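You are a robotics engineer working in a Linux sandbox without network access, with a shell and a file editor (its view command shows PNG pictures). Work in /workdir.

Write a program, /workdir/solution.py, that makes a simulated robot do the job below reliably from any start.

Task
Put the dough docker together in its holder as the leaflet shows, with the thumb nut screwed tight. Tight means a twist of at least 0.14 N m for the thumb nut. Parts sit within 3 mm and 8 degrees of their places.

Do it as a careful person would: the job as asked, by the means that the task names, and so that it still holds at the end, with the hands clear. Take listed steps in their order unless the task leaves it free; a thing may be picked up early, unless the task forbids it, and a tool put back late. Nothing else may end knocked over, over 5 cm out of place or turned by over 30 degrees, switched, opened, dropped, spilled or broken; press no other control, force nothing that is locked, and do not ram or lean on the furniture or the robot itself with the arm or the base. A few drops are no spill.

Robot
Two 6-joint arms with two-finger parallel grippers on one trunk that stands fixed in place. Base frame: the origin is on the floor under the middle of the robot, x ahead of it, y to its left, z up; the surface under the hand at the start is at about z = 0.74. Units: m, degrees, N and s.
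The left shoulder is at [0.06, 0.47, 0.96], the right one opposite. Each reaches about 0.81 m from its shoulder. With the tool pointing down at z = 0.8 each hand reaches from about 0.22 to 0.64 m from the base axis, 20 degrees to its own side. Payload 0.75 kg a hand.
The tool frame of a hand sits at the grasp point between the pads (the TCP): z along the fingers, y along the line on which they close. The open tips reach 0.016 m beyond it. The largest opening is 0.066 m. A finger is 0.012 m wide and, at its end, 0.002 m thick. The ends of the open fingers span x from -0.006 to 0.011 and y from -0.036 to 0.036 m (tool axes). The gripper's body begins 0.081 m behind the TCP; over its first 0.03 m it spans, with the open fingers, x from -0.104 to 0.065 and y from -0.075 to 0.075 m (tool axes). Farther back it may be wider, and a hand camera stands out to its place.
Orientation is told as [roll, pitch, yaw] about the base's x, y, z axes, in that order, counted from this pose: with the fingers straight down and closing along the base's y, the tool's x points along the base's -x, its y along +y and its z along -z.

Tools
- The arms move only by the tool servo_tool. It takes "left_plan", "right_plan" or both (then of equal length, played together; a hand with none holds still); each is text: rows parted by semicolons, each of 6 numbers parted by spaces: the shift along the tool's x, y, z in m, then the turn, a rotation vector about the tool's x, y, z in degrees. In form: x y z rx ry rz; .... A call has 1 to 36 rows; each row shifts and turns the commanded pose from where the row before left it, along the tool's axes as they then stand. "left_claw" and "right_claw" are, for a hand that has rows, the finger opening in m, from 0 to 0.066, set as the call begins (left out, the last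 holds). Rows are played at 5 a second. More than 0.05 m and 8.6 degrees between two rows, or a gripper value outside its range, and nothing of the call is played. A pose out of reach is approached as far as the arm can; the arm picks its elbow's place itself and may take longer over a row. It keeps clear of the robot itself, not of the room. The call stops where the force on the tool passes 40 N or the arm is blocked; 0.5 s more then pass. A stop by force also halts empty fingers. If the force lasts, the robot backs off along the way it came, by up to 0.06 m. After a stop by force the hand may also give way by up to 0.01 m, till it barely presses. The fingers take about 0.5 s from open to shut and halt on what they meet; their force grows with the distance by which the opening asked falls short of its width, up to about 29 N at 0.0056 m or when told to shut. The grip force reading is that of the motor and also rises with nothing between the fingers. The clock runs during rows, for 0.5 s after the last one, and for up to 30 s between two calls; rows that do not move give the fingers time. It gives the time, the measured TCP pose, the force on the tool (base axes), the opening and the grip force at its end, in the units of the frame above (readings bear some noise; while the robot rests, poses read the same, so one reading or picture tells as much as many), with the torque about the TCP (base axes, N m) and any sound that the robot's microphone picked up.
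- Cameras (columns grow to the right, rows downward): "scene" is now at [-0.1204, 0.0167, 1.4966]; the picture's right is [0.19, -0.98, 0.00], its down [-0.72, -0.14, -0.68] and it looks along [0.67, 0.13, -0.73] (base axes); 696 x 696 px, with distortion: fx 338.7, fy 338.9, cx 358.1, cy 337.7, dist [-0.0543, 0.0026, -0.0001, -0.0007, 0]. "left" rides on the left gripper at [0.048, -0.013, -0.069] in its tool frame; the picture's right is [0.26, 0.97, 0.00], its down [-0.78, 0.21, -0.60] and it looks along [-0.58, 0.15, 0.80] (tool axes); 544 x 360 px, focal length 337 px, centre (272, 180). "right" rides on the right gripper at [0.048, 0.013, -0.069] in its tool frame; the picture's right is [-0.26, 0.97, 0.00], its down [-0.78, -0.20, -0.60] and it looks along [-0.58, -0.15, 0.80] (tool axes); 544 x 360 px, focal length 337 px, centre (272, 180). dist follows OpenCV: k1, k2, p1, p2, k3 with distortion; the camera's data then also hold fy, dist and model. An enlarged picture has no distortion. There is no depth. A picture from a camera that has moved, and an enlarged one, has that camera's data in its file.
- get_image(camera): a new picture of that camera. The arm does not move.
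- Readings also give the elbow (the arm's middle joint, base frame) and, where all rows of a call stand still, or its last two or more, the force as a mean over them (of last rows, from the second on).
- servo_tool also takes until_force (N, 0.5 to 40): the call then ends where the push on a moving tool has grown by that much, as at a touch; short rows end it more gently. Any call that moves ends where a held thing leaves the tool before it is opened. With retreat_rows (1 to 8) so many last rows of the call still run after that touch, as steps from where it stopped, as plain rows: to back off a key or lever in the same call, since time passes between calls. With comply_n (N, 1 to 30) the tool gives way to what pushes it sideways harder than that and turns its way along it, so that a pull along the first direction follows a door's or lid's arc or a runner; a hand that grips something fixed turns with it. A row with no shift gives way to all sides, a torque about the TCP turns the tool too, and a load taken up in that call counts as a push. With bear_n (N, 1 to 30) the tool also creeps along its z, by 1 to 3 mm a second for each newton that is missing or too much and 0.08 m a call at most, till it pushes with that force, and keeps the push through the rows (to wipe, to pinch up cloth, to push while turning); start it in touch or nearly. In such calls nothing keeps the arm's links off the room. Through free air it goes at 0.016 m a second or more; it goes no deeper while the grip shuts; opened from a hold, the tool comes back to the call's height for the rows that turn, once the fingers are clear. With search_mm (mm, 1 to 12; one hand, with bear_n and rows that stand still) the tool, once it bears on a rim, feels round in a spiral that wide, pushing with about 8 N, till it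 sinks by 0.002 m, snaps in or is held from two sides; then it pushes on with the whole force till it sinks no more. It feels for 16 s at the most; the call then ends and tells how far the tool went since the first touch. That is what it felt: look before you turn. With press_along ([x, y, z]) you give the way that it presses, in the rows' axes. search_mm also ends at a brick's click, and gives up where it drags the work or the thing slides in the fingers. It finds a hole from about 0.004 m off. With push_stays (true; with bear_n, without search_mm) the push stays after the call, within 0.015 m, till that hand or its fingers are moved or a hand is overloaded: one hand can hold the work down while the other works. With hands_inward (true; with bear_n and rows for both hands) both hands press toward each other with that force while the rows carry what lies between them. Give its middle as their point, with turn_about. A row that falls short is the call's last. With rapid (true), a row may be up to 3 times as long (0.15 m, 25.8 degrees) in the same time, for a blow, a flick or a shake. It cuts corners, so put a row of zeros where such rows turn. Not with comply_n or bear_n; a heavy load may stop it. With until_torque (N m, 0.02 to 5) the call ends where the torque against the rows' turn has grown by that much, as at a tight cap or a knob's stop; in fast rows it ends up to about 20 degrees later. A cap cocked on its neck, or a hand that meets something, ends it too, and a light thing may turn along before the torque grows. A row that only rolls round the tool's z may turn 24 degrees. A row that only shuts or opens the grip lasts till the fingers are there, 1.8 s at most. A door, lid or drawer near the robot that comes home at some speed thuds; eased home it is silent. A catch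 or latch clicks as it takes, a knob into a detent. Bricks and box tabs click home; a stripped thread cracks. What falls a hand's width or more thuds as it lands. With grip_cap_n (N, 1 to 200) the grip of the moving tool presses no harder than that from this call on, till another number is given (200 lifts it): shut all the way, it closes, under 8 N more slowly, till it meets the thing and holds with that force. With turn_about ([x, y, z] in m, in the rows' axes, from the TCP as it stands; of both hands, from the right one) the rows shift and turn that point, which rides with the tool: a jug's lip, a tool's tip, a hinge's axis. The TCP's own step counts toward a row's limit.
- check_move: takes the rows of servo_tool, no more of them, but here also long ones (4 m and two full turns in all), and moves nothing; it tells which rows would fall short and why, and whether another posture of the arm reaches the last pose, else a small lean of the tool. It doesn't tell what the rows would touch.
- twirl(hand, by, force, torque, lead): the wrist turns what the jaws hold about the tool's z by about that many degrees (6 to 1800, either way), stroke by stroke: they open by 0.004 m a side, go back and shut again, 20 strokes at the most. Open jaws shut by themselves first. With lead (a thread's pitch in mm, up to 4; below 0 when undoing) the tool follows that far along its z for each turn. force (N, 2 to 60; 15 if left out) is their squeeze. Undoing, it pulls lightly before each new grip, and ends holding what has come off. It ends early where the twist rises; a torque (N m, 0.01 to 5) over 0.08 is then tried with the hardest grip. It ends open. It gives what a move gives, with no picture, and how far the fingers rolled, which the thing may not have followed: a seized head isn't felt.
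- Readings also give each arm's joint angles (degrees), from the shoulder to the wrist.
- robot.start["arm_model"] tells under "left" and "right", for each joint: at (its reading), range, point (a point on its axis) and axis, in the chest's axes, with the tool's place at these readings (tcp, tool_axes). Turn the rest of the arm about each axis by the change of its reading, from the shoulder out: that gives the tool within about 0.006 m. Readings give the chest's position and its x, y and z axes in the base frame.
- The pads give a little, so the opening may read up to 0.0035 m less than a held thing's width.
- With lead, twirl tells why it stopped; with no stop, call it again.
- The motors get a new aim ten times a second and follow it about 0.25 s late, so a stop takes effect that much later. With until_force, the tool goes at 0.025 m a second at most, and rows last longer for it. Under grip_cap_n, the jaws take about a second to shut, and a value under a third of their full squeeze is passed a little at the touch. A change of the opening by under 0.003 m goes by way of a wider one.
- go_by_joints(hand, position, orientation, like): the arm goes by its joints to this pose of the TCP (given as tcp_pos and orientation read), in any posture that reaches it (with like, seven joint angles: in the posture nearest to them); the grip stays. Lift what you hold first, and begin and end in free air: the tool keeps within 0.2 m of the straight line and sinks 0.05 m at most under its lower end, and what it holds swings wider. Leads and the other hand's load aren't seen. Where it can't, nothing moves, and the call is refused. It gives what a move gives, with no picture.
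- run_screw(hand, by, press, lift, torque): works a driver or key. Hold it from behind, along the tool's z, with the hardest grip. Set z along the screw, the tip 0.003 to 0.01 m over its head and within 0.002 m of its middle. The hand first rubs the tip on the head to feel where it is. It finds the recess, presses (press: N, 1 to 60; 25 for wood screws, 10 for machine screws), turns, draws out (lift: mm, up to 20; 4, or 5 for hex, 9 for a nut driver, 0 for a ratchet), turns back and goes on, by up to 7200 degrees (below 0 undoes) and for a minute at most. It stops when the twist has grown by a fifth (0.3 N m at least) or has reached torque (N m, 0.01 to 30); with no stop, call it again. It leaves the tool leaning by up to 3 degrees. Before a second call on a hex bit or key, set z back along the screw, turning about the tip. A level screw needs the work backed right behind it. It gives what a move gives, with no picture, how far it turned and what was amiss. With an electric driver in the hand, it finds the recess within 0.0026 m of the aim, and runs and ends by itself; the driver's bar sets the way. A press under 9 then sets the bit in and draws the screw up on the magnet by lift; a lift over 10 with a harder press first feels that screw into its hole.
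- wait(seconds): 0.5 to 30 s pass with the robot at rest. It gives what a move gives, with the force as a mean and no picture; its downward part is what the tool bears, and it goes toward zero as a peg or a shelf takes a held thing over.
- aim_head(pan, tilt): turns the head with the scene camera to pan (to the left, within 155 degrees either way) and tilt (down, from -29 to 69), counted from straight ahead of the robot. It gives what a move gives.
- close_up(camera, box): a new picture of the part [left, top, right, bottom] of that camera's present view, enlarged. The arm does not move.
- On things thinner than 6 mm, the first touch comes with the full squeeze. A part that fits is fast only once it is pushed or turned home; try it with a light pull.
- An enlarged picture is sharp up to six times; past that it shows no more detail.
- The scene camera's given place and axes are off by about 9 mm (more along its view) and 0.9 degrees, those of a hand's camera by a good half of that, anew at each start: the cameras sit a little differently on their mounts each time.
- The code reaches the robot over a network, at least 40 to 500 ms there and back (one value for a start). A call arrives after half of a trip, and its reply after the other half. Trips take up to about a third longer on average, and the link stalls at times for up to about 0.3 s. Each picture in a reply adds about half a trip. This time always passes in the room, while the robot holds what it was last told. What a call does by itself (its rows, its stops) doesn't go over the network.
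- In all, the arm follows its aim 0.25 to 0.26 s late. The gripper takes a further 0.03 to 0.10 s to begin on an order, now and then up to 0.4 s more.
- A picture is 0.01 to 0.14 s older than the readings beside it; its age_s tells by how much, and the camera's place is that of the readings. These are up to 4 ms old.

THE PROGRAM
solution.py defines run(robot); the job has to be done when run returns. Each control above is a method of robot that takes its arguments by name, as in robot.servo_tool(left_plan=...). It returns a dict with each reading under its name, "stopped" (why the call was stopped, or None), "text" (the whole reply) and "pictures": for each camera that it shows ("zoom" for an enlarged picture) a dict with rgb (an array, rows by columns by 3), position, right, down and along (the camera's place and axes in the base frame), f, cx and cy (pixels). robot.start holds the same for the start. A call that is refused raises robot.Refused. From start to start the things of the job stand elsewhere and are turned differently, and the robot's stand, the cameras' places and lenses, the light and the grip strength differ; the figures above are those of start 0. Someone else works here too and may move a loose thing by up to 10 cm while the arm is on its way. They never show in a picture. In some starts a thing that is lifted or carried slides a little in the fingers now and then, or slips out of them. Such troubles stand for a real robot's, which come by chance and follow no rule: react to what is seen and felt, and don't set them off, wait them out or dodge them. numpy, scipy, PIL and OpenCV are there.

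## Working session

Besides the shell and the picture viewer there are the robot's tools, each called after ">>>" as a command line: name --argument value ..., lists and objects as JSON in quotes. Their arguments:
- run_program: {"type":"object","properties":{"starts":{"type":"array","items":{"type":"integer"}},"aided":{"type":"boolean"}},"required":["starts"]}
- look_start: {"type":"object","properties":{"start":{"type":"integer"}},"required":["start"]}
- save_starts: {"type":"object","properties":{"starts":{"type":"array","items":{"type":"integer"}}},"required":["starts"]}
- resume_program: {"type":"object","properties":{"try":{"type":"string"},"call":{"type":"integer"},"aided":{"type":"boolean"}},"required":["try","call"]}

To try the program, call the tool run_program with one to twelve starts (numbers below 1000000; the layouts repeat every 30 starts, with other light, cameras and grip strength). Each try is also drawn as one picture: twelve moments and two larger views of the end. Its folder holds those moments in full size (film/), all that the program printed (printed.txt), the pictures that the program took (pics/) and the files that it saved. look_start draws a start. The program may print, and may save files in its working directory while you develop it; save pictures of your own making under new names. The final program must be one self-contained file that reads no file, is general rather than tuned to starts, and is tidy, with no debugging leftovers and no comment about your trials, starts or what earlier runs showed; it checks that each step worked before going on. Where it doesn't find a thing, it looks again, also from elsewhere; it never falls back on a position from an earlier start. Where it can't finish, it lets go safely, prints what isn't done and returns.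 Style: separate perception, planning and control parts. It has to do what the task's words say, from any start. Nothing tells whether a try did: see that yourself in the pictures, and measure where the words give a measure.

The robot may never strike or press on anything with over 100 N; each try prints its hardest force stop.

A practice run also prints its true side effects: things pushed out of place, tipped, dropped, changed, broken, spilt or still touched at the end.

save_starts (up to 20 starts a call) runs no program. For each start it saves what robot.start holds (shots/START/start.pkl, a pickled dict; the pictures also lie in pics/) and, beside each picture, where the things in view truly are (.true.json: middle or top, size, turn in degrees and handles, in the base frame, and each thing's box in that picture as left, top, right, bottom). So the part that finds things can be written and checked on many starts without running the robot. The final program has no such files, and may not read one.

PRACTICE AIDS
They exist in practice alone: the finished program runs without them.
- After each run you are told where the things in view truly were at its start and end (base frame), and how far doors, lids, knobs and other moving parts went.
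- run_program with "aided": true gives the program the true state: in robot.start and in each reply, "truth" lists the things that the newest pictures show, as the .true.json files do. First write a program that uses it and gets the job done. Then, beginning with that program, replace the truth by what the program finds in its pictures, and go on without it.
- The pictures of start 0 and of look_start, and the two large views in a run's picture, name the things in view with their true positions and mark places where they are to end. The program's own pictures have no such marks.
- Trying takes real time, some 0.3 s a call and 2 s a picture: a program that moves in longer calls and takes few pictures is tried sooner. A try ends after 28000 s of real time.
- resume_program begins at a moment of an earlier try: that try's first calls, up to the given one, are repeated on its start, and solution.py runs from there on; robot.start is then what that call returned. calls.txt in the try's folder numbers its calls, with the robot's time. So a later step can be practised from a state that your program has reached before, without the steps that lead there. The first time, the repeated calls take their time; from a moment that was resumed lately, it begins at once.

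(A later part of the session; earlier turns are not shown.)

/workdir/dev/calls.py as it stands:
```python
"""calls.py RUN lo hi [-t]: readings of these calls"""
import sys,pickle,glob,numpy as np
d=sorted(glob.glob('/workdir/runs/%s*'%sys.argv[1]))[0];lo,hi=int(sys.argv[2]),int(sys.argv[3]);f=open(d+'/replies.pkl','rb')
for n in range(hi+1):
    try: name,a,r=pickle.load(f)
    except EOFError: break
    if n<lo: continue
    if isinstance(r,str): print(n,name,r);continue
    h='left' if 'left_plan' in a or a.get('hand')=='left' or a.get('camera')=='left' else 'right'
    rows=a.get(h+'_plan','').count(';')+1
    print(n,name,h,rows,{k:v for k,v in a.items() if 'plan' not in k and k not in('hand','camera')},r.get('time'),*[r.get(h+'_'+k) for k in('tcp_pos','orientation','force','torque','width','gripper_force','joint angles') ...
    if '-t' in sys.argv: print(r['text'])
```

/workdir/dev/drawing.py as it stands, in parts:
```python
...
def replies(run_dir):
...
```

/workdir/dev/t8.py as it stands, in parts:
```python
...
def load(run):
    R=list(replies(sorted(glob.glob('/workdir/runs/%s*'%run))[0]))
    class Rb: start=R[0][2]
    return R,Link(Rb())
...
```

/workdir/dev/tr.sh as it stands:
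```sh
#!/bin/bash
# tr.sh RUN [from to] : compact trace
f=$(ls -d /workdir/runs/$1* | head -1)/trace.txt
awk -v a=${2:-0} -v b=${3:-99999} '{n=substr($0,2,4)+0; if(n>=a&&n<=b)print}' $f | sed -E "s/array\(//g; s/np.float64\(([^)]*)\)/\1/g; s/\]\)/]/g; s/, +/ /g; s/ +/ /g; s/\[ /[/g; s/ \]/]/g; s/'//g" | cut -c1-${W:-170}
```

```bash
cd /workdir; dev/tr.sh 022_start13 395 510
```

```text
[401 890.7] + end bush [397.2 -185.3 745.5]
[401 890.7] + thumb nut [580. -206.5 750.]
[401 890.7] + pin wheel [511.7 44.9 746.]
[401 890.7] + wheel spacer [540.8 -110.7 744.9]
[401 890.7] survey 0 0 1 0
[403 900.2] holder by hand 0.65 ([432.1 37.6 717.3] [-1.7 0.5])
[403 900.2] survey 0 0 1 0
[405 907.8] holder by hand 0.62 ([490.5 4.9 738.1] [-3.8 0.3])
[405 907.8] survey 0 0 1 0
[408 920.6] holder by hand 0.7 ([441.4 44. 746.8] [-3. -1.9])
[408 920.6] survey 0 0 1 0
[410 926.1] holder by hand 0.6 ([433.5 58.4 755.8] [1.3 -0.1])
[410 926.1] survey 0 0 1 0
[412 932.3] holder by hand 0.64 ([436.8 33. 746.8] [-3.4 -1.1])
[412 932.3] survey 0 0 1 0
[414 937.8] holder by hand 0.69 ([438.5 39.3 747.5] [1.7 -2.])
[414 937.8] survey 0 0 1 0
[417 950.7] holder by hand 0.56 ([452. 38.8 726.9] [0.8 -1.4])
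[417 950.7] survey 0 0 1 0
[420 962.6] holder by hand 0.65 ([436.3 44. 749.1] [-2.4 -4.5])
[421 969.5] === part 9 pin wheel [511.7 44.9 746.] left heading 75.0 tilt 35.0 station 105.0 0.0 cost 4.1
[424 976.1] tip 0.87 ([438.5 40.4 924.1] [0.2 -2. -2.2] [-3.4 3.4]) {face: 1.0 cone: 0.72 flanks: 0.89}
[425 976.1] fit wheel spacer 1.0 ([-0.1 0.6 -0.9] [-3. 3.7] 0.0) {rim: 1.0}
[425 976.1] stack 9 0.8
[425 976.1] axle [437.6 41.1 923.6] [-3.2 3.1] q [-41.9 35.7 72.2 -26.3 45.3 -132.6]
[427 981.1] fit pin wheel 0.82 ([-3.2 -6.8 -12.1] [-0.7 -1.5] -8.6) {rim: 0.9 exit: 0.33 pins: 0.81 bore: 0.84}
[427 981.1] squared 71.0 4.6
[428 983.9] miss [-0.9 0.4 -1.7] F [-7.4 5.2 1.1]
[429 983.9] fit pin wheel 0.82 ([2.1 -1. 0.7] [-0.8 -2.7] -7.2) {rim: 0.85 exit: 1.0 pins: 0.68 bore: 1.0}
[430 985.5] miss [-1. 0.9 1.] F [-0.3 0.3 3.4]
[431 986.7] miss [-0.8 0.6 0.8] F [-4.2 4.4 4.0]
[432 987.8] miss [0.3 -2.2 0.2] F [5.1 -1.3 10.3]
[433 990.2] grip pin wheel 32.4 17.2 [2.7 -0.5 7.7]
[437 997.9] fit pin wheel 0.73 ([0.2 -3.9 1.3] [-2.3 2.] 3.9) {rim: 0.82 exit: 0.57 pins: 0.61 bore: 0.84}
[438 1000.0] miss [1.4 3.5 0.] F [1.9 -0.6 1.3]
[439 1001.1] miss [0.4 1.7 -1.3] F [0.5 -0.6 2.1]
[440 1002.3] miss [-0.2 0.1 -0.7] F [0.4 -0.8 1.2]
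[442 1005.0] on tip [0.7 -0.7 -2.6] [-4.1 3.9 2.8] 0.1
[443 1007.2] down [8.1 -7. -2.4] [0.0 2.6 26.1] 32.4
[444 1008.7] heard: thud
[445 1010.5] heard: thud
[450 1015.9] + thumb nut [580.1 -206.7 750.]
[450 1015.9] + end bush [397.1 -185.3 745.5]
[450 1015.9] + wheel spacer [540.8 -110.7 744.9]
[450 1015.9] survey 0 0 1 0
[452 1024.8] holder by hand 0.72 ([445.8 38.5 749.1] [2.4 -1.9])
[452 1024.8] + pin wheel [545.1 4.7 746.]
[452 1024.8] survey 0 0 0 0
[452 1024.8] tidy pin wheel [545.1 4.7 746.] Drag 1.5 [0. 40. 0.]
[455 1038.8] fit pin wheel 0.84 ([-10.4 -14.9 -13.9] [-1.9 -2.1] -6.0) {rim: 0.78 exit: 0.86 pins: 0.84 bore: 1.0}
[456 1038.8] TROUBLE a pin wheel is not where it was
[461 1046.0] + thumb nut [580.1 -206.6 750.]
[461 1046.0] + end bush [397.2 -185.3 745.5]
[461 1046.0] + wheel spacer [540.8 -110.7 744.9]
[461 1046.0] survey 0 0 1 0
[463 1056.1] holder by hand 0.68 ([443.4 43.1 746.5] [0.8 -0.6])
[463 1056.1] + pin wheel [544.6 5.6 746.]
[463 1056.1] survey 0 0 0 0
[463 1056.1] tidy pin wheel [544.6 5.6 746.] Drag 1.9 [35. -60.6 0.]
[465 1065.7] fit pin wheel 0.28 ([-3.9 -18.2 -14.5] [-1.5 -0.5] 10.5) {rim: 0.14 exit: 0.5 pins: 0.14 bore: 0.59}
[466 1065.7] TROUBLE a pin wheel is not where it was
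[471 1074.8] + thumb nut [580.2 -206.6 750.]
[471 1074.8] + end bush [397.2 -185.3 745.5]
[471 1074.8] + wheel spacer [540.8 -110.7 744.9]
[471 1074.8] survey 0 0 1 0
[473 1084.5] holder by hand 0.61 ([447.1 37. 720.8] [-0. -1.5])
[473 1084.5] + pin wheel [536.6 20.3 746.]
[473 1084.5] survey 0 0 0 0
[473 1084.5] tidy pin wheel [536.6 20.3 746.] Drag 0.8 [0. 40. 0.]
[475 1094.5] fit pin wheel 0.25 ([7.7 -14.6 -5.7] [0.7 4.1] 7.3) {rim: 0.19 exit: 0.75 pins: 0.14 bore: 0.5}
[476 1094.5] TROUBLE a pin wheel is not where it was
[481 1101.9] + thumb nut [580.1 -206.7 750.]
[481 1101.9] + end bush [397.2 -185.3 745.5]
[481 1101.9] + wheel spacer [540.8 -110.7 744.9]
[481 1101.9] survey 0 0 1 0
[483 1111.8] holder by hand 0.58 ([437.3 37.6 716.9] [0.1 -2.1])
[483 1111.8] survey 0 0 1 0
[486 1126.2] holder by hand 0.72 ([443.6 39.1 742.3] [-2.3 -1.8])
[486 1126.2] + pin wheel [542.9 2. 746.]
[486 1126.2] survey 0 0 0 0
[486 1126.2] tidy pin wheel [542.9 2. 746.] Drag 2.9 [-20. 34.6 0.]
[489 1141.7] fit pin wheel 0.84 ([-7.7 -11.8 -14.7] [-1. -0.5] -5.3) {rim: 0.8 pins: 0.85 bore: 1.0}
[490 1144.3] miss [-0.8 0.5 -0.4] F [-5.7 4.2 2.5]
[491 1144.3] fit pin wheel 0.89 ([1.8 -2.7 3.1] [-2.1 -2.4] -5.9) {rim: 0.87 exit: 1.0 pins: 0.87 bore: 0.92}
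[492 1145.9] miss [0.9 1.6 1.7] F [-6.8 4.9 4.1]
[493 1147.1] miss [0.2 -0.2 1.7] F [0.6 0.5 9.5]
[494 1150.2] dragged [4.8 0.9 4.6] [5.2 -3.9 -1.3]
[496 1151.8] fit pin wheel 0.88 ([5.9 0.8 1.1] [-2.1 -1.8] -6.5) {rim: 0.86 exit: 1.0 pins: 0.84 bore: 1.0}
[497 1153.5] tidy pin wheel [518.9 19.8 746.] Drag 1.3 [10.4 38.6 0.]
[499 1158.5] fit pin wheel 0.85 ([2.6 8.5 -13.1] [-1.8 -2.1] -4.4) {rim: 0.81 exit: 0.82 pins: 0.82 bore: 0.97}
[500 1161.1] miss [-1.3 1.4 -2.1] F [-5.5 2.8 1.6]
[501 1162.2] miss [-0.5 -0.2 -0.8] F [-5.9 3.4 1.2]
[502 1162.2] fit pin wheel 0.8 ([1.8 -0.4 1.1] [-1.8 -2.3] -4.7) {rim: 0.71 exit: 1.0 pins: 0.77 bore: 1.0}
[503 1163.8] miss [-0. -0.4 0.7] F [-5.4 3.7 1.8]
[504 1167.0] dragged [4. 0.1 2.3] [6.3 -3.5 -1.8]
[506 1168.5] fit pin wheel 0.85 ([3.9 1.9 -0.8] [-1.5 -1.9] -5.5) {rim: 0.78 exit: 1.0 pins: 0.83 bore: 1.0}
[508 1176.4] === part 10 wheel spacer [540.8 -110.7 744.9] right heading 290.0 tilt 35.0 station 215.0 0.0 cost 2.8
```

```bash
cd /workdir; dev/tr.sh 022_start13 0 60 | grep -v miss; dev/tr.sh 022_start13 508 545 | grep -v miss; cat dev/truths.py; python3 dev/truths.py 022_start13 "pin wheel" 0 12 | cut -c1-200 | head -20
```

```text
[8 14.4] holder (0.86 [450.1 16.6 740.1])
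[11 17.5] anchor 0.93 1.0
[13 25.3] holder by hand 0.77 ([456.3 39.4 731.7] [-0.8 -4.])
[13 25.3] holder [452.6 19.9 740.] -90.0 leaflet [670.8 -14.5 740.] 2.2
[17 37.2] tip 0.63 ([452.2 26.5 930.7] [-0.5 6.5 -2.3] [0.2 -3.1]) {face: 1.0 cone: 0.22 flanks: 0.68}
[19 41.4] tip 0.76 ([449.3 23. 928.] [-2.8 -3.5 -2.7] [1.4 -1.6]) {face: 1.0 cone: 0.47 flanks: 0.82}
[21 43.5] tip 0.73 ([449.2 22.5 928.1] [-0.1 -0.5 0.1] [-0.2 -2.4]) {face: 1.0 cone: 0.31 flanks: 0.89}
[21 43.5] axle [449.2 22.1 928.1] [-0.2 -2.4] q [-45.3 44.3 54.5 -11.7 58.7 -151.1]
[26 60.3] tip 0.8 ([446.3 30.4 934.4] [-6.4 10.5 1.4] [-1.5 -2.]) {face: 0.75 cone: 0.94 flanks: 0.71}
[28 64.5] tip 0.89 ([445.1 30. 936.5] [-1.2 -0.4 2.] [-1.6 -2.1]) {face: 1.0 cone: 0.91 flanks: 0.75}
[28 64.5] axle [444.9 29.8 936.7] [-1.6 -2.1] q [56.6 50.8 43.9 -15.1 59. -148.7]
[28 64.5] holder [447.1 25.9 740.] -90.0 leaflet [665.2 -8.5 740.] 2.2
[34 74.5] + thumb nut [580.1 -206.6 750.]
[34 74.5] + pin wheel [534.6 155.5 746.]
[34 74.5] + pin wheel [277.3 204.2 746.]
[34 74.5] + pin wheel [511.7 44.9 746.]
[34 74.5] + pin wheel [416. 152.6 746.]
[34 74.5] + wheel spacer [605. 113.9 744.9]
[34 74.5] + pin wheel [492.6 330.8 746.]
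[34 74.5] + pin wheel [275. -62.9 746.]
[34 74.5] + wheel spacer [279.9 24.6 744.9]
[34 74.5] + wheel spacer [468.7 -285.3 744.9]
[34 74.5] + wheel spacer [296.7 -221.7 744.9]
[34 74.5] + end bush [397.2 -185.3 745.5]
[34 74.5] + wheel spacer [504.7 -83.7 744.9]
[34 74.5] survey 1 0 0 0
[36 85.9] holder by hand 0.89 ([444. 38.5 752.7] [-3.9 -1.8])
[36 85.9] + end bush [516.2 -169.1 745.5]
[36 85.9] survey 0 0 0 0
[36 85.9] tidy wheel spacer [504.7 -83.7 744.9] Drag 5.6 [28.3 -28.3 0.]
[38 93.7] fit wheel spacer 0.99 ([14. 0.4 -2.9] [-4.9 -2.4] 0.0) {rim: 1.0 foot: 1.0 bore: 0.96}
[40 95.9] fit wheel spacer 0.99 ([2.5 0.8 -2.] [-5.2 -2.4] -0.0) {rim: 1.0 foot: 1.0 bore: 0.96}
[45 103.8] dragged [-0.8 4.8 0.6] [1.5 1.3 7.1]
[47 105.4] fit wheel spacer 0.98 ([1.9 4.9 -1.1] [-5.4 -2.2] -0.0) {rim: 1.0 foot: 0.95 bore: 0.96}
[48 106.8] === part 0 end bush [516.2 -169.1 745.5] right heading 305.0 tilt 30.0 station 210.0 0.0 cost 0.9
[51 113.4] tip 0.85 ([445.4 30.1 937.] [0.5 0.4 0.4] [-1.2 -2.2]) {face: 1.0 cone: 0.91 flanks: 0.61}
[51 113.4] axle [445.2 29.7 937.1] [-1.2 -2.2] q [56.7 49.9 44.8 -15.1 58.8 -148.4]
[54 124.8] fit end bush 0.94 ([12.6 3.1 -1.9] [-0.5 -0.9] 0.0) {rim: 1.0 exit: 0.25 bore: 1.0}
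[58 129.5] fit end bush 0.98 ([-3.3 -2.6 -1.5] [-4.1 -2.3] 0.0) {rim: 1.0 exit: 1.0 foot: 0.8 bore: 1.0}
[508 1176.4] === part 10 wheel spacer [540.8 -110.7 744.9] right heading 290.0 tilt 35.0 station 215.0 0.0 cost 2.8
[512 1187.0] tip 0.62 ([434.6 41.1 933.4] [1.6 -8.4 -1.] [1.7 -2.4]) {face: 0.34 cone: 0.56 flanks: 1.0}
[514 1189.2] tip 0.9 ([447.7 31.3 940.7] [14.7 -18.2 6.3] [-2.3 -0.5]) {face: 0.97 cone: 0.81 flanks: 0.93}
[516 1192.7] tip 0.89 ([445.1 28.8 938.7] [-2.6 -2.5 -2.] [-2.3 -1.6]) {face: 1.0 cone: 0.84 flanks: 0.82}
[517 1192.7] fit pin wheel 0.34 ([1.3 -2.8 -8.5] [-6.3 -0.8] 13.3) {rim: 0.27 exit: 0.0 pins: 0.41 bore: 0.19}
[517 1192.7] stack 10 None
[517 1192.7] axle [444.7 28.5 939.] [-2.3 -1.6] q [56.4 46.6 52.2 -16. 49.5 -151.8]
[521 1203.4] on axle 10 0.23
[521 1203.4] stack shows 9 of 10
[525 1203.4] + thumb nut [580.2 -206.7 750.]
[525 1203.4] + end bush [397.2 -185.3 745.5]
[525 1203.4] + pin wheel [539.7 74.5 746.]
[525 1203.4] + wheel spacer [540.8 -110.7 744.9]
[525 1203.4] survey 0 0 1 0
[527 1214.7] holder by hand 0.74 ([433.8 35.6 749.6] [-3.6 -1.4])
[527 1214.7] survey 0 0 1 0
[530 1228.7] holder by hand 0.61 ([445. 40.2 721.6] [0.2 -4.])
[530 1228.7] survey 0 0 1 0
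[533 1242.0] holder by hand 0.59 ([438.3 47.9 738.4] [-1.8 0.6])
[533 1242.0] survey 0 0 1 0
[535 1247.3] holder by hand 0.61 ([446. 24.7 755.3] [-1.4 2.5])
[535 1247.3] survey 0 0 1 0
[537 1253.5] holder by hand 0.78 ([433.6 41.9 747.3] [-1.8 -2.4])
[537 1253.5] survey 0 0 1 0
[539 1258.6] holder by hand 0.81 ([433.6 37.9 749.4] [-2.5 -1.7])
[539 1258.6] survey 0 0 1 0
[542 1272.2] holder by hand 0.6 ([449.7 41.3 725.2] [1.9 -4.5])
[542 1272.2] survey 0 0 1 0
[545 1286.4] holder by hand 0.82 ([431.4 43.8 744.5] [-1.1 -1.5])
"""truths.py RUN name-part lo hi: true pose of a thing whenever it changes"""
import sys,pickle,glob
d=sorted(glob.glob('/workdir/runs/%s*'%sys.argv[1]))[0];lo,hi=int(sys.argv[3]),int(sys.argv[4]);f=open(d+'/replies.pkl','rb');last={}
for n in range(hi+1):
    try: name,a,r=pickle.load(f)
    except EOFError: break
    if n<lo or isinstance(r,str): continue
    for t in r.get('truth') or []:
        if any(w in t['name'] for w in sys.argv[2].split(',')):
            s=str({k:v for k,v in t.items() if k not in('box','size','name')})
            if last.get(t['name'])!=s: print(n,t['name'],s)
            last[t['name']]=s
0 pin wheel {'centre': [0.279, -0.068, 0.746], 'yaw': 33.0, 'tilt': 0, 'foot_top_z': [0.74, 0.752]}
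0 pin wheel {'centre': [0.281, 0.198, 0.746], 'yaw': 33.0, 'tilt': 0, 'foot_top_z': [0.74, 0.752]}
0 pin wheel {'centre': [0.496, 0.325, 0.746], 'yaw': 1.0, 'tilt': 0, 'foot_top_z': [0.74, 0.752]}
0 pin wheel {'centre': [0.42, 0.147, 0.746], 'yaw': 95.0, 'tilt': 0, 'foot_top_z': [0.74, 0.752]}
0 pin wheel {'centre': [0.515, 0.039, 0.746], 'yaw': -100.0, 'tilt': 0, 'foot_top_z': [0.74, 0.752]}
0 pin wheel {'centre': [0.538, 0.15, 0.746], 'yaw': -13.0, 'tilt': 0, 'foot_top_z': [0.74, 0.752]}
1 pin wheel {'centre': [0.279, -0.068, 0.746], 'yaw': 33.0, 'tilt': 0, 'foot_top_z': [0.74, 0.752]}
1 pin wheel {'centre': [0.281, 0.198, 0.746], 'yaw': 33.0, 'tilt': 0, 'foot_top_z': [0.74, 0.752]}
1 pin wheel {'centre': [0.496, 0.325, 0.746], 'yaw': 1.0, 'tilt': 0, 'foot_top_z': [0.74, 0.752]}
1 pin wheel {'centre': [0.42, 0.147, 0.746], 'yaw': 95.0, 'tilt': 0, 'foot_top_z': [0.74, 0.752]}
1 pin wheel {'centre': [0.515, 0.039, 0.746], 'yaw': -100.0, 'tilt': 0, 'foot_top_z': [0.74, 0.752]}
1 pin wheel {'centre': [0.538, 0.15, 0.746], 'yaw': -13.0, 'tilt': 0, 'foot_top_z': [0.74, 0.752]}
2 pin wheel {'centre': [0.279, -0.068, 0.746], 'yaw': 33.0, 'tilt': 0, 'foot_top_z': [0.74, 0.752]}
2 pin wheel {'centre': [0.281, 0.198, 0.746], 'yaw': 33.0, 'tilt': 0, 'foot_top_z': [0.74, 0.752]}
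2 pin wheel {'centre': [0.496, 0.325, 0.746], 'yaw': 1.0, 'tilt': 0, 'foot_top_z': [0.74, 0.752]}
2 pin wheel {'centre': [0.42, 0.147, 0.746], 'yaw': 95.0, 'tilt': 0, 'foot_top_z': [0.74, 0.752]}
2 pin wheel {'centre': [0.515, 0.039, 0.746], 'yaw': -100.0, 'tilt': 0, 'foot_top_z': [0.74, 0.752]}
2 pin wheel {'centre': [0.538, 0.15, 0.746], 'yaw': -13.0, 'tilt': 0, 'foot_top_z': [0.74, 0.752]}
3 pin wheel {'centre': [0.279, -0.068, 0.746], 'yaw': 33.0, 'tilt': 0, 'foot_top_z': [0.74, 0.752]}
3 pin wheel {'centre': [0.281, 0.198, 0.746], 'yaw': 33.0, 'tilt': 0, 'foot_top_z': [0.74, 0.752]}
```

```bash
cd /workdir; ls runs/022_start13*; python3 dev/calls.py 022_start13 436 446
```

```text
calls.txt
film
film.png
pics
printed.txt
replies.pkl
solution.py
trace.txt
436 servo_tool left 20 {} 997.9 [0.4323, 0.0486, 0.9698] [-2.1, 39.6, 108.2] [1.0, -1.1, 1.0] [0.05, 0.08, -0.02] 0.0324 17.0 [42.9, 20.4, 0.0, 88.4, 26.9, 37.4, 135.2] 
437 close_up left 1 {'box': [39, 0, 471, 286]} None 
438 servo_tool left 4 {} 1000.0 [0.436, 0.0539, 0.948] [-2.8, 40.5, 108.1] [1.9, -0.6, 1.3] [0.09, 0.09, -0.08] 0.0324 17.1 [42.2, 21.4, 0.0, 91.8, 31.0, 32.9, 130.1] 
439 servo_tool left 2 {} 1001.1 [0.435, 0.0526, 0.9465] [-2.6, 41.6, 107.9] [0.5, -0.6, 2.1] [0.09, 0.05, -0.06] 0.0324 17.4 [42.1, 21.4, 0.0, 92.7, 33.7, 31.8, 127.4] 
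440 servo_tool left 2 {} 1002.3 [0.4345, 0.0512, 0.947] [-2.1, 42.1, 108.0] [0.4, -0.8, 1.2] [0.03, 0.0, -0.05] 0.0324 17.4 [42.0, 21.4, 0.0, 92.7, 35.1, 31.8, 126.3] 
441 servo_tool left 2 {} 1003.5 [0.4327, 0.0529, 0.945] [-2.2, 41.3, 107.5] [-3.6, 2.9, 0.1] [-0.05, -0.09, 0.04] 0.0324 16.9 [42.0, 21.4, 0.0, 92.7, 34.3, 32.5, 126.5] 
442 servo_tool left 4 {} 1005.0 [0.4353, 0.0501, 0.9422] [-2.4, 41.4, 108.2] [-4.1, 3.9, 2.8] [0.02, 0.09, -0.01] 0.0324 17.5 [42.3, 22.1, 0.0, 92.3, 33.5, 31.5, 127.9] 
443 servo_tool left 7 {} 1007.2 [0.4427, 0.0436, 0.9425] [-5.8, 46.3, 107.0] [0.0, 2.6, 26.1] [-0.25, 0.07, -0.1] 0.0324 16.9 [42.5, 22.1, 0.0, 94.8, 42.0, 24.4, 119.3] 
444 servo_tool left 3 {'left_claw': 0.047} 1008.7 [0.4329, 0.05, 0.891] [-2.7, 41.1, 108.1] [-0.1, -0.3, 1.3] [-0.05, -0.05, 0.09] 0.0472 0.0 [42.7, 26.4, 0.0, 96.1, 41.6, 24.9, 118.6] 
445 servo_tool left 5 {} 1010.5 [0.435, 0.0538, 0.9556] [-2.9, 41.3, 108.1] [-1.1, 0.2, -2.3] [-0.01, -0.04, 0.03] 0.0472 0.0 [42.2, 20.5, 0.0, 92.0, 31.2, 32.9, 130.2] 
446 servo_tool left 23 {'left_claw': 0.066} 1015.9 [0.3591, 0.6105, 1.0596] [-0.2, -8.2, 25.3] [4.0, 1.2, 1.2] [0.1, -0.12, 0.01] 0.0659 0.1 [-25.3, -10.8, 0.0, 102.5, 0.2, 80.1, -0.1] 
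```

```bash
cd /workdir; dev/tr.sh 022_start13 60 401 | grep -E "===|stack|on tip|down|grip|survey|TROUBLE|on axle"; cat runs/022_start13/printed.txt | tail -5
```

```text
[63 137.8] grip end bush 26.1 10.9 [2.2 0.1 0.9]
[73 158.3] on tip [-1.1 -0.8 -10.] [0.9 0.0 2.5] -0.4
[74 160.7] down [0.4 -0.3 -83.] [1.1 1.3 1.9] 26.1
[76 164.4] === part 1 pin wheel [275. -62.9 746.] right heading 305.0 tilt 30.0 station 255.0 0.0 cost 0.5
[83 180.0] stack 1 -0.9
[94 198.4] grip pin wheel 32.4 17.1 [-2.3 -1.3 3.8]
[103 212.3] on tip [-0. -1.1 -11.] [-1.1 -0.4 -0.6] -2.2
[104 214.4] down [0.7 -1.9 -72.7] [0.0 -2.1 2.7] 32.0
[106 218.1] === part 2 wheel spacer [279.9 24.6 744.9] right heading 300.0 tilt 30.0 station 210.0 0.0 cost 0.4
[113 234.1] stack 2 -1.7
[121 254.6] grip wheel spacer 19.5 10.2 [1.1 1.0 0.0]
[130 274.6] on tip [-0.9 -0.3 -8.8] [1.4 1.3 1.6] -1.3
[131 276.8] down [-0.3 -0.8 -70.5] [0.7 1.7 1.5] 19.5
[135 290.4] === part 3 pin wheel [534.6 155.5 746.] left heading 75.0 tilt 20.0 station 105.0 0.0 cost 0.1
[139 297.3] stack 3 None
[142 304.8] on axle 3 0.99
[142 304.8] stack shows 3 of 3
[142 304.8] === part 3 pin wheel [534.6 155.5 746.] left heading 75.0 tilt 20.0 station 105.0 0.0 cost 0.1
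[146 313.5] stack 3 1.0
[156 330.4] grip pin wheel 32.4 16.8 [-0.6 0.3 8.3]
[165 344.6] on tip [0.1 -0. -3.9] [3.9 -5.3 1.6] -0.2
[166 347.0] down [-0.5 0.6 -69.2] [-1.5 -0.7 2.9] 32.0
[168 350.6] === part 4 wheel spacer [605. 113.9 744.9] left heading 165.0 tilt 25.0 station 110.0 0.0 cost 0.3
[171 352.7] stack 4 -1.0
[178 373.2] grip wheel spacer 19.5 11.7 [-5.6 3.9 0.4]
[187 394.6] on tip [-0.4 0.3 -8.] [-0.3 0.3 0.0] 0.3
[188 396.7] down [-1. -1. -68.2] [-0.7 1.1 2.7] 19.5
[190 400.2] === part 5 pin wheel [277.3 204.2 746.] left heading 0.0 tilt 20.0 station 105.0 0.0 cost 0.1
[193 402.0] stack 5 None
[196 409.2] on axle 5 0.92
[196 409.2] stack shows 5 of 5
[196 409.2] === part 5 pin wheel [277.3 204.2 746.] left heading 0.0 tilt 20.0 station 105.0 0.0 cost 0.1
[200 417.6] stack 5 None
[208 437.8] grip pin wheel 33.5 17.6 [3.6 -1.5 16.4]
[217 453.3] on tip [0.3 0. -6.] [0.7 -2.9 3.0] -0.1
[218 455.6] down [-1.3 -1.1 -69.5] [-0.8 -2.5 1.8] 32.0
[221 466.0] === part 6 wheel spacer [296.7 -221.7 744.9] right heading 65.0 tilt 30.0 station 210.0 0.0 cost 0.4
[226 476.3] stack 6 -0.6
[232 490.9] grip wheel spacer 20.3 11.2 [1.2 3.0 5.9]
[241 507.0] on tip [-0.1 -0.5 -9.6] [-2.9 -4.0 -0.2] 0.3
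[242 509.4] down [-1.2 -0.8 -71.3] [-0.9 1.9 2.2] 20.3
[246 522.5] === part 7 pin wheel [416. 152.6 746.] left heading 30.0 tilt 20.0 station 105.0 0.0 cost 0.1
[250 529.4] stack 7 None
[253 536.6] on axle 7 0.92
[253 536.6] stack shows 7 of 7
[253 536.6] === part 7 pin wheel [416. 152.6 746.] left heading 30.0 tilt 20.0 station 105.0 0.0 cost 0.1
[257 544.8] stack 7 None
[264 558.3] grip pin wheel 32.0 17.2 [2.9 1.1 10.5]
[271 571.0] on tip [0.4 0.5 -7.] [0.7 -0.5 3.4] -0.9
[272 573.4] down [2.4 -8.2 -47.7] [3.4 0.0 -0.1] 32.0
[275 582.7] === part 8 wheel spacer [468.7 -285.3 744.9] right heading 20.0 tilt 30.0 station 210.0 0.0 cost 0.6
[284 599.1] stack 8 19.2
[288 610.0] on axle 8 0.37
[288 610.0] stack shows 7 of 8
[292 610.0] survey 0 0 1 0
[294 620.3] survey 0 0 1 0
[297 633.7] survey 0 0 1 0
[299 638.4] survey 0 0 1 0
[302 652.2] survey 0 0 1 0
[305 666.2] survey 0 0 1 0
[308 679.5] survey 0 0 1 0
[310 684.6] survey 0 0 1 0
[312 689.6] === part 7 pin wheel [492.6 330.8 746.] left heading 255.0 tilt 20.0 station 105.0 0.0 cost 0.1
[322 708.1] stack 7 1.1
[330 726.3] grip pin wheel 32.0 16.7 [-5.0 1.9 6.0]
[340 745.9] on tip [0.1 -0.6 -6.3] [2.8 -2.7 3.0] -1.0
[341 748.3] down [0.5 -6.3 -59.3] [6.7 -9.0 6.0] 32.0
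[348 757.3] survey 0 0 1 0
[350 766.9] survey 0 0 1 0
[353 780.4] survey 0 0 1 0
[355 785.4] survey 0 0 1 0
[358 798.4] survey 0 0 1 0
[360 803.9] survey 0 0 1 0
[363 816.6] survey 0 0 1 0
[365 821.5] survey 0 0 1 0
[367 826.2] === part 8 wheel spacer [468.7 -285.3 744.9] right heading 20.0 tilt 30.0 station 210.0 0.0 cost 0.6
[371 834.5] stack 8 -2.7
[382 856.5] grip wheel spacer 20.3 11.1 [2.1 1.5 -0.7]
[392 875.4] on tip [-0.1 -0.6 -8.8] [0.2 1.9 1.4] 1.1
[393 877.4] down [4.5 -4.8 -62.7] [-0.8 -4.8 4.8] 20.3
[401 890.7] survey 0 0 1 0
Not done, as there is no pin wheel to be had. Still to do: put on the pin wheel, end bush, thumb nut; tighten the thumb nut.
```

View /workdir/runs/022_start13/film.png

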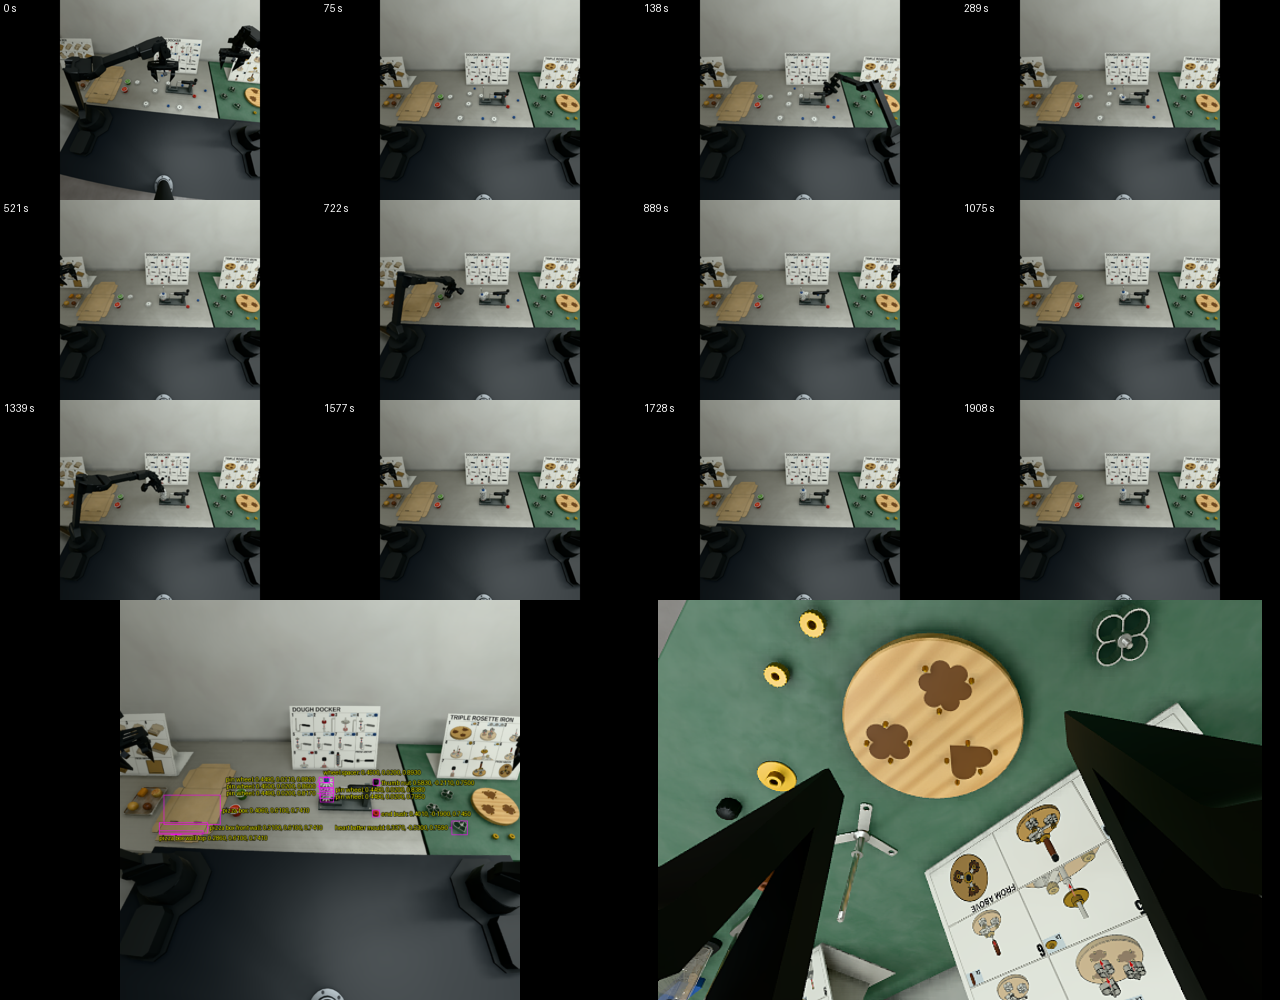

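```bash
cd /workdir; dev/tr.sh 022_start13 254 290; python3 dev/calls.py 022_start13 266 275 | cut -c1-200; python3 - <<'E'
import pickle,glob
f=open('runs/022_start13/replies.pkl','rb')
for n in range(330):
    name,a,r=pickle.load(f)
    if n in (257,263,266,267,284,287,288,291,292,294,322) and r.get('truth'):
        print(n,[(t['centre'],t['tilt']) for t in r['truth'] if t['name']=='pin wheel'])
E
```

```text
[256 544.8] tip 0.77 ([454. 24.1 930.5] [-0.1 -0.2 0.4] [-2.4 2.4]) {face: 1.0 cone: 0.59 flanks: 0.71}
[257 544.8] fit wheel spacer 0.1 ([11. -4.7 -5.9] [-2.7 2.6] 0.0) {rim: 0.13 exit: 0.29 bore: 0.0}
[257 544.8] stack 7 None
[257 544.8] axle [453.6 24.5 930.6] [-2.4 2.4] q [-45.1 49.8 43. -10.7 70.7 -147.5]
[259 549.9] fit pin wheel 0.89 ([3.2 3.3 -4.8] [2.9 -0.9] -0.4) {rim: 0.99 exit: 0.31 pins: 0.86 bore: 1.0}
[259 549.9] squared 44.0 -0.6
[260 552.5] miss [-0.5 0.9 -0.7] F [0.7 -0.5 1.3]
[261 552.5] fit pin wheel 0.68 ([-6.2 -1.6 -0.7] [3.3 -1.1] -0.5) {rim: 0.72 exit: 0.14 pins: 0.63 bore: 0.94}
[262 554.6] miss [0. 0. 0.] F [1.5 -1.0 2.2]
[263 555.8] deeper 1.5 [0.2 -0.6 -0.9] [2.6 2.3 12.5]
[264 558.3] grip pin wheel 32.0 17.2 [2.9 1.1 10.5]
[268 566.0] fit pin wheel 0.79 ([-0.2 -3. 0.6] [-0.9 -2.1] -1.2) {rim: 0.73 exit: 1.0 pins: 0.69 bore: 0.97}
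[269 568.1] miss [-0.8 0.8 2.6] F [4.8 -4.8 0.6]
[270 569.3] miss [0.4 0.2 0.1] F [2.8 -3.2 -0.9]
[271 571.0] on tip [0.4 0.5 -7.] [0.7 -0.5 3.4] -0.9
[272 573.4] down [2.4 -8.2 -47.7] [3.4 0.0 -0.1] 32.0
[275 582.7] === part 8 wheel spacer [468.7 -285.3 744.9] right heading 20.0 tilt 30.0 station 210.0 0.0 cost 0.6
[279 593.0] tip 0.48 ([445.8 17.2 933.5] [-2. -13.6 -3.8] [2.7 1.6]) {face: 0.5 cone: 0.44 flanks: 0.5}
[281 595.6] tip 0.87 ([434.8 48.2 933.7] [-12.9 17.5 -3.6] [-6. 3.3]) {face: 0.69 cone: 0.94 flanks: 1.0}
[283 599.1] tip 0.83 ([433.7 48.9 933.7] [-1.2 0.6 -0.1] [-5. 3.]) {face: 0.75 cone: 0.94 flanks: 0.79}
[284 599.1] fit pin wheel 0.65 ([4.9 -3.7 -18.6] [-6.8 3.8] 8.9) {rim: 0.84 exit: 0.17 pins: 0.67 bore: 0.23}
[284 599.1] stack 8 19.2
[284 599.1] axle [432.9 49.3 933.9] [-5. 3.] q [58.7 53.1 39.9 -15.6 61.5 -147.]
[288 610.0] on axle 8 0.37
[288 610.0] stack shows 7 of 8
266 servo_tool left 4 {} 561.3 [0.422, 0.1541, 0.8185] [2.8, 21.4, 45.0] [-0.7, 0.3, -1.9] [-0.05, -0.08, 0.02] 0.032 16.7 [32.9, 40.1, 0.0, 79.1, 21.7, 69.8, 68.1] 
267 servo_tool left 20 {} 566.0 [0.4521, 0.0277, 0.9768] [-1.8, 23.0, 103.6] [-0.3, -0.1, 1.3] [0.06, -0.02, -0.01] 0.032 17.2 [45.0, 34.8, 0.0, 57.4, 11.1, 67.3, 146.5] 
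268 close_up left 1 {'box': [41, 0, 472, 286]} None 
269 servo_tool left 4 {} 568.1 [0.4512, 0.0321, 0.9593] [-2.2, 27.7, 103.4] [4.8, -4.8, 0.6] [0.11, 0.06, -0.04] 0.032 17.2 [43.9, 31.5, 0.0, 67.9, 15.2, 56.6, 142.1] 
270 servo_tool left 2 {} 569.3 [0.4522, 0.0318, 0.9567] [-2.4, 28.4, 103.4] [2.8, -3.2, -0.9] [-0.06, -0.1, 0.01] 0.032 17.5 [43.9, 31.3, 0.0, 68.9, 15.7, 55.1, 141.6] 
271 servo_tool left 5 {} 571.0 [0.4524, 0.0319, 0.9467] [-2.1, 27.9, 103.6] [0.7, -0.5, 3.4] [0.1, 0.1, -0.03] 0.032 17.5 [43.9, 32.1, 0.0, 69.3, 15.7, 54.5, 141.5] 
272 servo_tool left 8 {} 573.4 [0.4544, 0.0231, 0.906] [-3.3, 30.6, 103.2] [3.4, 0.0, -0.1] [-0.18, -0.03, -0.01] 0.032 17.3 [44.3, 34.3, 0.0, 74.4, 18.6, 44.7, 138.1] 
273 servo_tool left 3 {'left_claw': 0.047} 574.9 [0.4504, 0.028, 0.8838] [-2.1, 28.1, 103.5] [0.8, -0.4, 0.2] [-0.1, -0.06, 0.04] 0.0472 0.1 [44.2, 36.0, 0.0, 75.0, 18.2, 45.0, 138.0] 
274 servo_tool left 6 {} 576.9 [0.4526, 0.0318, 0.9622] [-2.2, 28.1, 103.5] [0.2, -0.6, -2.4] [-0.09, -0.05, 0.02] 0.0472 0.0 [43.8, 31.4, 0.0, 67.5, 15.4, 56.7, 142.1] 
275 servo_tool left 24 {'left_claw': 0.066} 582.7 [0.3588, 0.6082, 1.0579] [0.2, -8.0, 24.8] [3.0, 1.2, 1.0] [0.03, -0.13, -0.02] 0.0659 0.0 [-24.7, -10.9, 0.0, 102.8, -0.2, 80.1, 0.1] 
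257 [([0.451, 0.021, 0.795], 1), ([0.452, 0.021, 0.838], 1), ([0.496, 0.325, 0.746], 0), ([0.42, 0.147, 0.746], 0), ([0.515, 0.039, 0.746], 0), ([0.451, 0.02, 0.817], 1)]
263 [([0.451, 0.021, 0.795], 1), ([0.452, 0.021, 0.838], 1), ([0.496, 0.325, 0.746], 0), ([0.42, 0.146, 0.746], 1), ([0.515, 0.039, 0.746], 0), ([0.451, 0.02, 0.817], 1)]
266 [([0.451, 0.021, 0.795], 1), ([0.452, 0.021, 0.838], 1), ([0.496, 0.325, 0.746], 0), ([0.421, 0.147, 0.807], 0), ([0.515, 0.039, 0.746], 0), ([0.451, 0.02, 0.817], 1)]
267 [([0.451, 0.021, 0.795], 1), ([0.452, 0.021, 0.838], 1), ([0.496, 0.325, 0.746], 0), ([0.453, 0.02, 0.968], 3), ([0.515, 0.039, 0.746], 0), ([0.451, 0.02, 0.817], 1)]
284 [([0.448, 0.023, 0.795], 7), ([0.445, 0.028, 0.838], 7), ([0.496, 0.325, 0.746], 0), ([0.543, -0.005, 0.746], 180), ([0.516, 0.034, 0.746], 0), ([0.446, 0.025, 0.816], 7)]
287 [([0.448, 0.023, 0.795], 7), ([0.445, 0.028, 0.838], 7), ([0.496, 0.325, 0.746], 0), ([0.543, -0.005, 0.746], 180), ([0.516, 0.034, 0.746], 0), ([0.446, 0.025, 0.816], 7)]
288 [([0.448, 0.023, 0.795], 7), ([0.445, 0.028, 0.838], 7), ([0.496, 0.325, 0.746], 0), ([0.543, -0.005, 0.746], 180), ([0.516, 0.034, 0.746], 0), ([0.446, 0.025, 0.816], 7)]
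291 [([0.448, 0.023, 0.795], 7), ([0.445, 0.028, 0.838], 7), ([0.496, 0.325, 0.746], 0), ([0.543, -0.005, 0.746], 180), ([0.516, 0.034, 0.746], 0), ([0.446, 0.025, 0.816], 7)]
292 [([0.448, 0.023, 0.795], 7), ([0.445, 0.028, 0.838], 7), ([0.496, 0.325, 0.746], 0), ([0.543, -0.005, 0.746], 180), ([0.516, 0.034, 0.746], 0), ([0.446, 0.025, 0.816], 7)]
294 [([0.448, 0.023, 0.795], 7), ([0.445, 0.028, 0.838], 7), ([0.496, 0.325, 0.746], 0), ([0.543, -0.005, 0.746], 180), ([0.516, 0.034, 0.746], 0), ([0.446, 0.025, 0.816], 7)]
322 [([0.448, 0.023, 0.795], 7), ([0.445, 0.028, 0.838], 7), ([0.496, 0.325, 0.746], 0), ([0.543, -0.005, 0.746], 180), ([0.516, 0.034, 0.746], 0), ([0.446, 0.025, 0.816], 7)]
```

```bash
cd /workdir; python3 dev/truths.py 022_start13 "frame" 250 290 | cut -c1-260; python3 - <<'E'
import pickle,glob
f=open('runs/022_start13/replies.pkl','rb')
for n in range(446):
    name,a,r=pickle.load(f)
    if (n in range(266,275) or n in range(435,445)) and r.get('truth'):
        print(n,[(t['centre'],t['tilt']) for t in r['truth'] if t['name']=='pin wheel' and t['centre'][2]>0.85 or 'frame' in t['name']])
E
cat dev/replay.py
```

```text
250 docker frame {'centre': [0.451, -0.076, 0.842], 'yaw': -91.0, 'tilt': 1, 'foot_top_z': [0.752, 0.933]}
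272 docker frame {'centre': [0.445, -0.068, 0.851], 'yaw': -90.0, 'tilt': 7, 'foot_top_z': [0.75, 0.953]}
273 docker frame {'centre': [0.445, -0.067, 0.852], 'yaw': -90.0, 'tilt': 7, 'foot_top_z': [0.75, 0.954]}
266 [([0.451, -0.076, 0.842], 1)]
267 [([0.453, 0.02, 0.968], 3), ([0.451, -0.076, 0.842], 1)]
268 [([0.453, 0.02, 0.967], 3), ([0.451, -0.076, 0.842], 1)]
269 [([0.454, 0.025, 0.951], 7), ([0.451, -0.076, 0.842], 1)]
270 [([0.456, 0.024, 0.949], 8), ([0.451, -0.076, 0.842], 1)]
271 [([0.456, 0.024, 0.939], 8), ([0.451, -0.076, 0.842], 1)]
272 [([0.459, 0.02, 0.897], 41), ([0.445, -0.068, 0.851], 7)]
273 [([0.445, -0.067, 0.852], 7)]
274 [([0.445, -0.067, 0.852], 7)]
435 [([0.446, 0.032, 0.859], 7), ([0.447, -0.066, 0.853], 7)]
436 [([0.446, 0.032, 0.859], 7), ([0.44, 0.043, 0.965], 6), ([0.447, -0.066, 0.853], 7)]
437 [([0.446, 0.032, 0.859], 7), ([0.44, 0.043, 0.965], 6), ([0.447, -0.066, 0.853], 7)]
438 [([0.446, 0.032, 0.859], 7), ([0.445, 0.049, 0.943], 7), ([0.447, -0.066, 0.853], 7)]
439 [([0.446, 0.032, 0.859], 7), ([0.444, 0.048, 0.941], 8), ([0.447, -0.066, 0.853], 7)]
440 [([0.446, 0.032, 0.859], 7), ([0.444, 0.047, 0.942], 8), ([0.447, -0.066, 0.853], 7)]
441 [([0.446, 0.032, 0.859], 7), ([0.442, 0.048, 0.94], 7), ([0.447, -0.066, 0.853], 7)]
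442 [([0.446, 0.032, 0.859], 7), ([0.444, 0.045, 0.937], 7), ([0.447, -0.066, 0.853], 7)]
443 [([0.452, 0.029, 0.86], 5), ([0.454, 0.041, 0.938], 13), ([0.452, -0.068, 0.851], 5)]
444 [([0.45, 0.019, 0.86], 0), ([0.45, -0.077, 0.842], 0)]
"""replay.py RUN [from to] : run the run's own solution (or --new: the present one) on the recorded replies, drawing fits."""
import sys,pickle,os,glob
args=[a for a in sys.argv[1:] if not a.startswith('--')]
run_dir=sorted(glob.glob('/workdir/runs/%s*'%args[0]))[0]
lo,hi=(int(args[1]),int(args[2])) if len(args)>2 else (0,10**9)
src='/workdir/solution.py' if '--new' in sys.argv else run_dir+'/solution.py'
exec(compile(open(src).read(),src,'exec'))
exec(open('/workdir/dev/drawing.py').read())
class Done(BaseException): pass
class Player:
    class Refused(Exception): pass
    def __init__(s):
        s.it=replies(run_dir); s.start=next(s.it)[2]; _T['truth']=s.start.get('truth',[])
    def __getattr__(s,name):
        def call(**k):
            e=next(s.it,None); _T['n']+=1
            if e is None or _T['n']>hi: raise Done
            if e[0]!=name: print('DIVERGED at',_T['n'],name,'vs',e[0]); raise Done
            if isinstance(e[2],str): raise s.Refused(e[2])
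            _T['t']=e[2].get('time',_T['t'])
            if e[2].get('truth'): _T['truth']=e[2]['truth']
            return e[2]
        return call
ims=[];SIZE=int(os.environ.get('SIZE',260));TAG=os.environ.get('TAG','')
def show(tag,view,shape,pose,hidden=None,text='',whole=False):
    if lo<=_T['n']<=hi and TAG in tag:
        crop=(view.size/2,view.size.max()) if whole or os.environ.get('WHOLE') else None
        try: im=draw(view,shape,pose,crop=crop,hidden=hidden,size=SIZE)
        except Exception as x: im=cv2.resize(view.rgb[...,::-1].copy(),(SIZE,SIZE))
        ims.append(label(label(im,'%d %s'%(_T['n'],tag)),text,1))
_note=note
def note(*a):
    if lo<=_T['n']<=hi and '--quiet' not in sys.argv: _note(*a)
_T['out']=sys.stdout
if os.environ.get('HOOK'): exec(open(os.environ['HOOK']).read())
try: _run(Player())
except Done: pass
finally:
    if ims: sheet(ims[-int(os.environ.get('MAX',30)):],int(os.environ.get('COLS',6)))
```

```bash
cd /workdir; SIZE=420 COLS=3 python3 dev/replay.py 022_start13 254 269 --quiet
```

```text
(no output)
```

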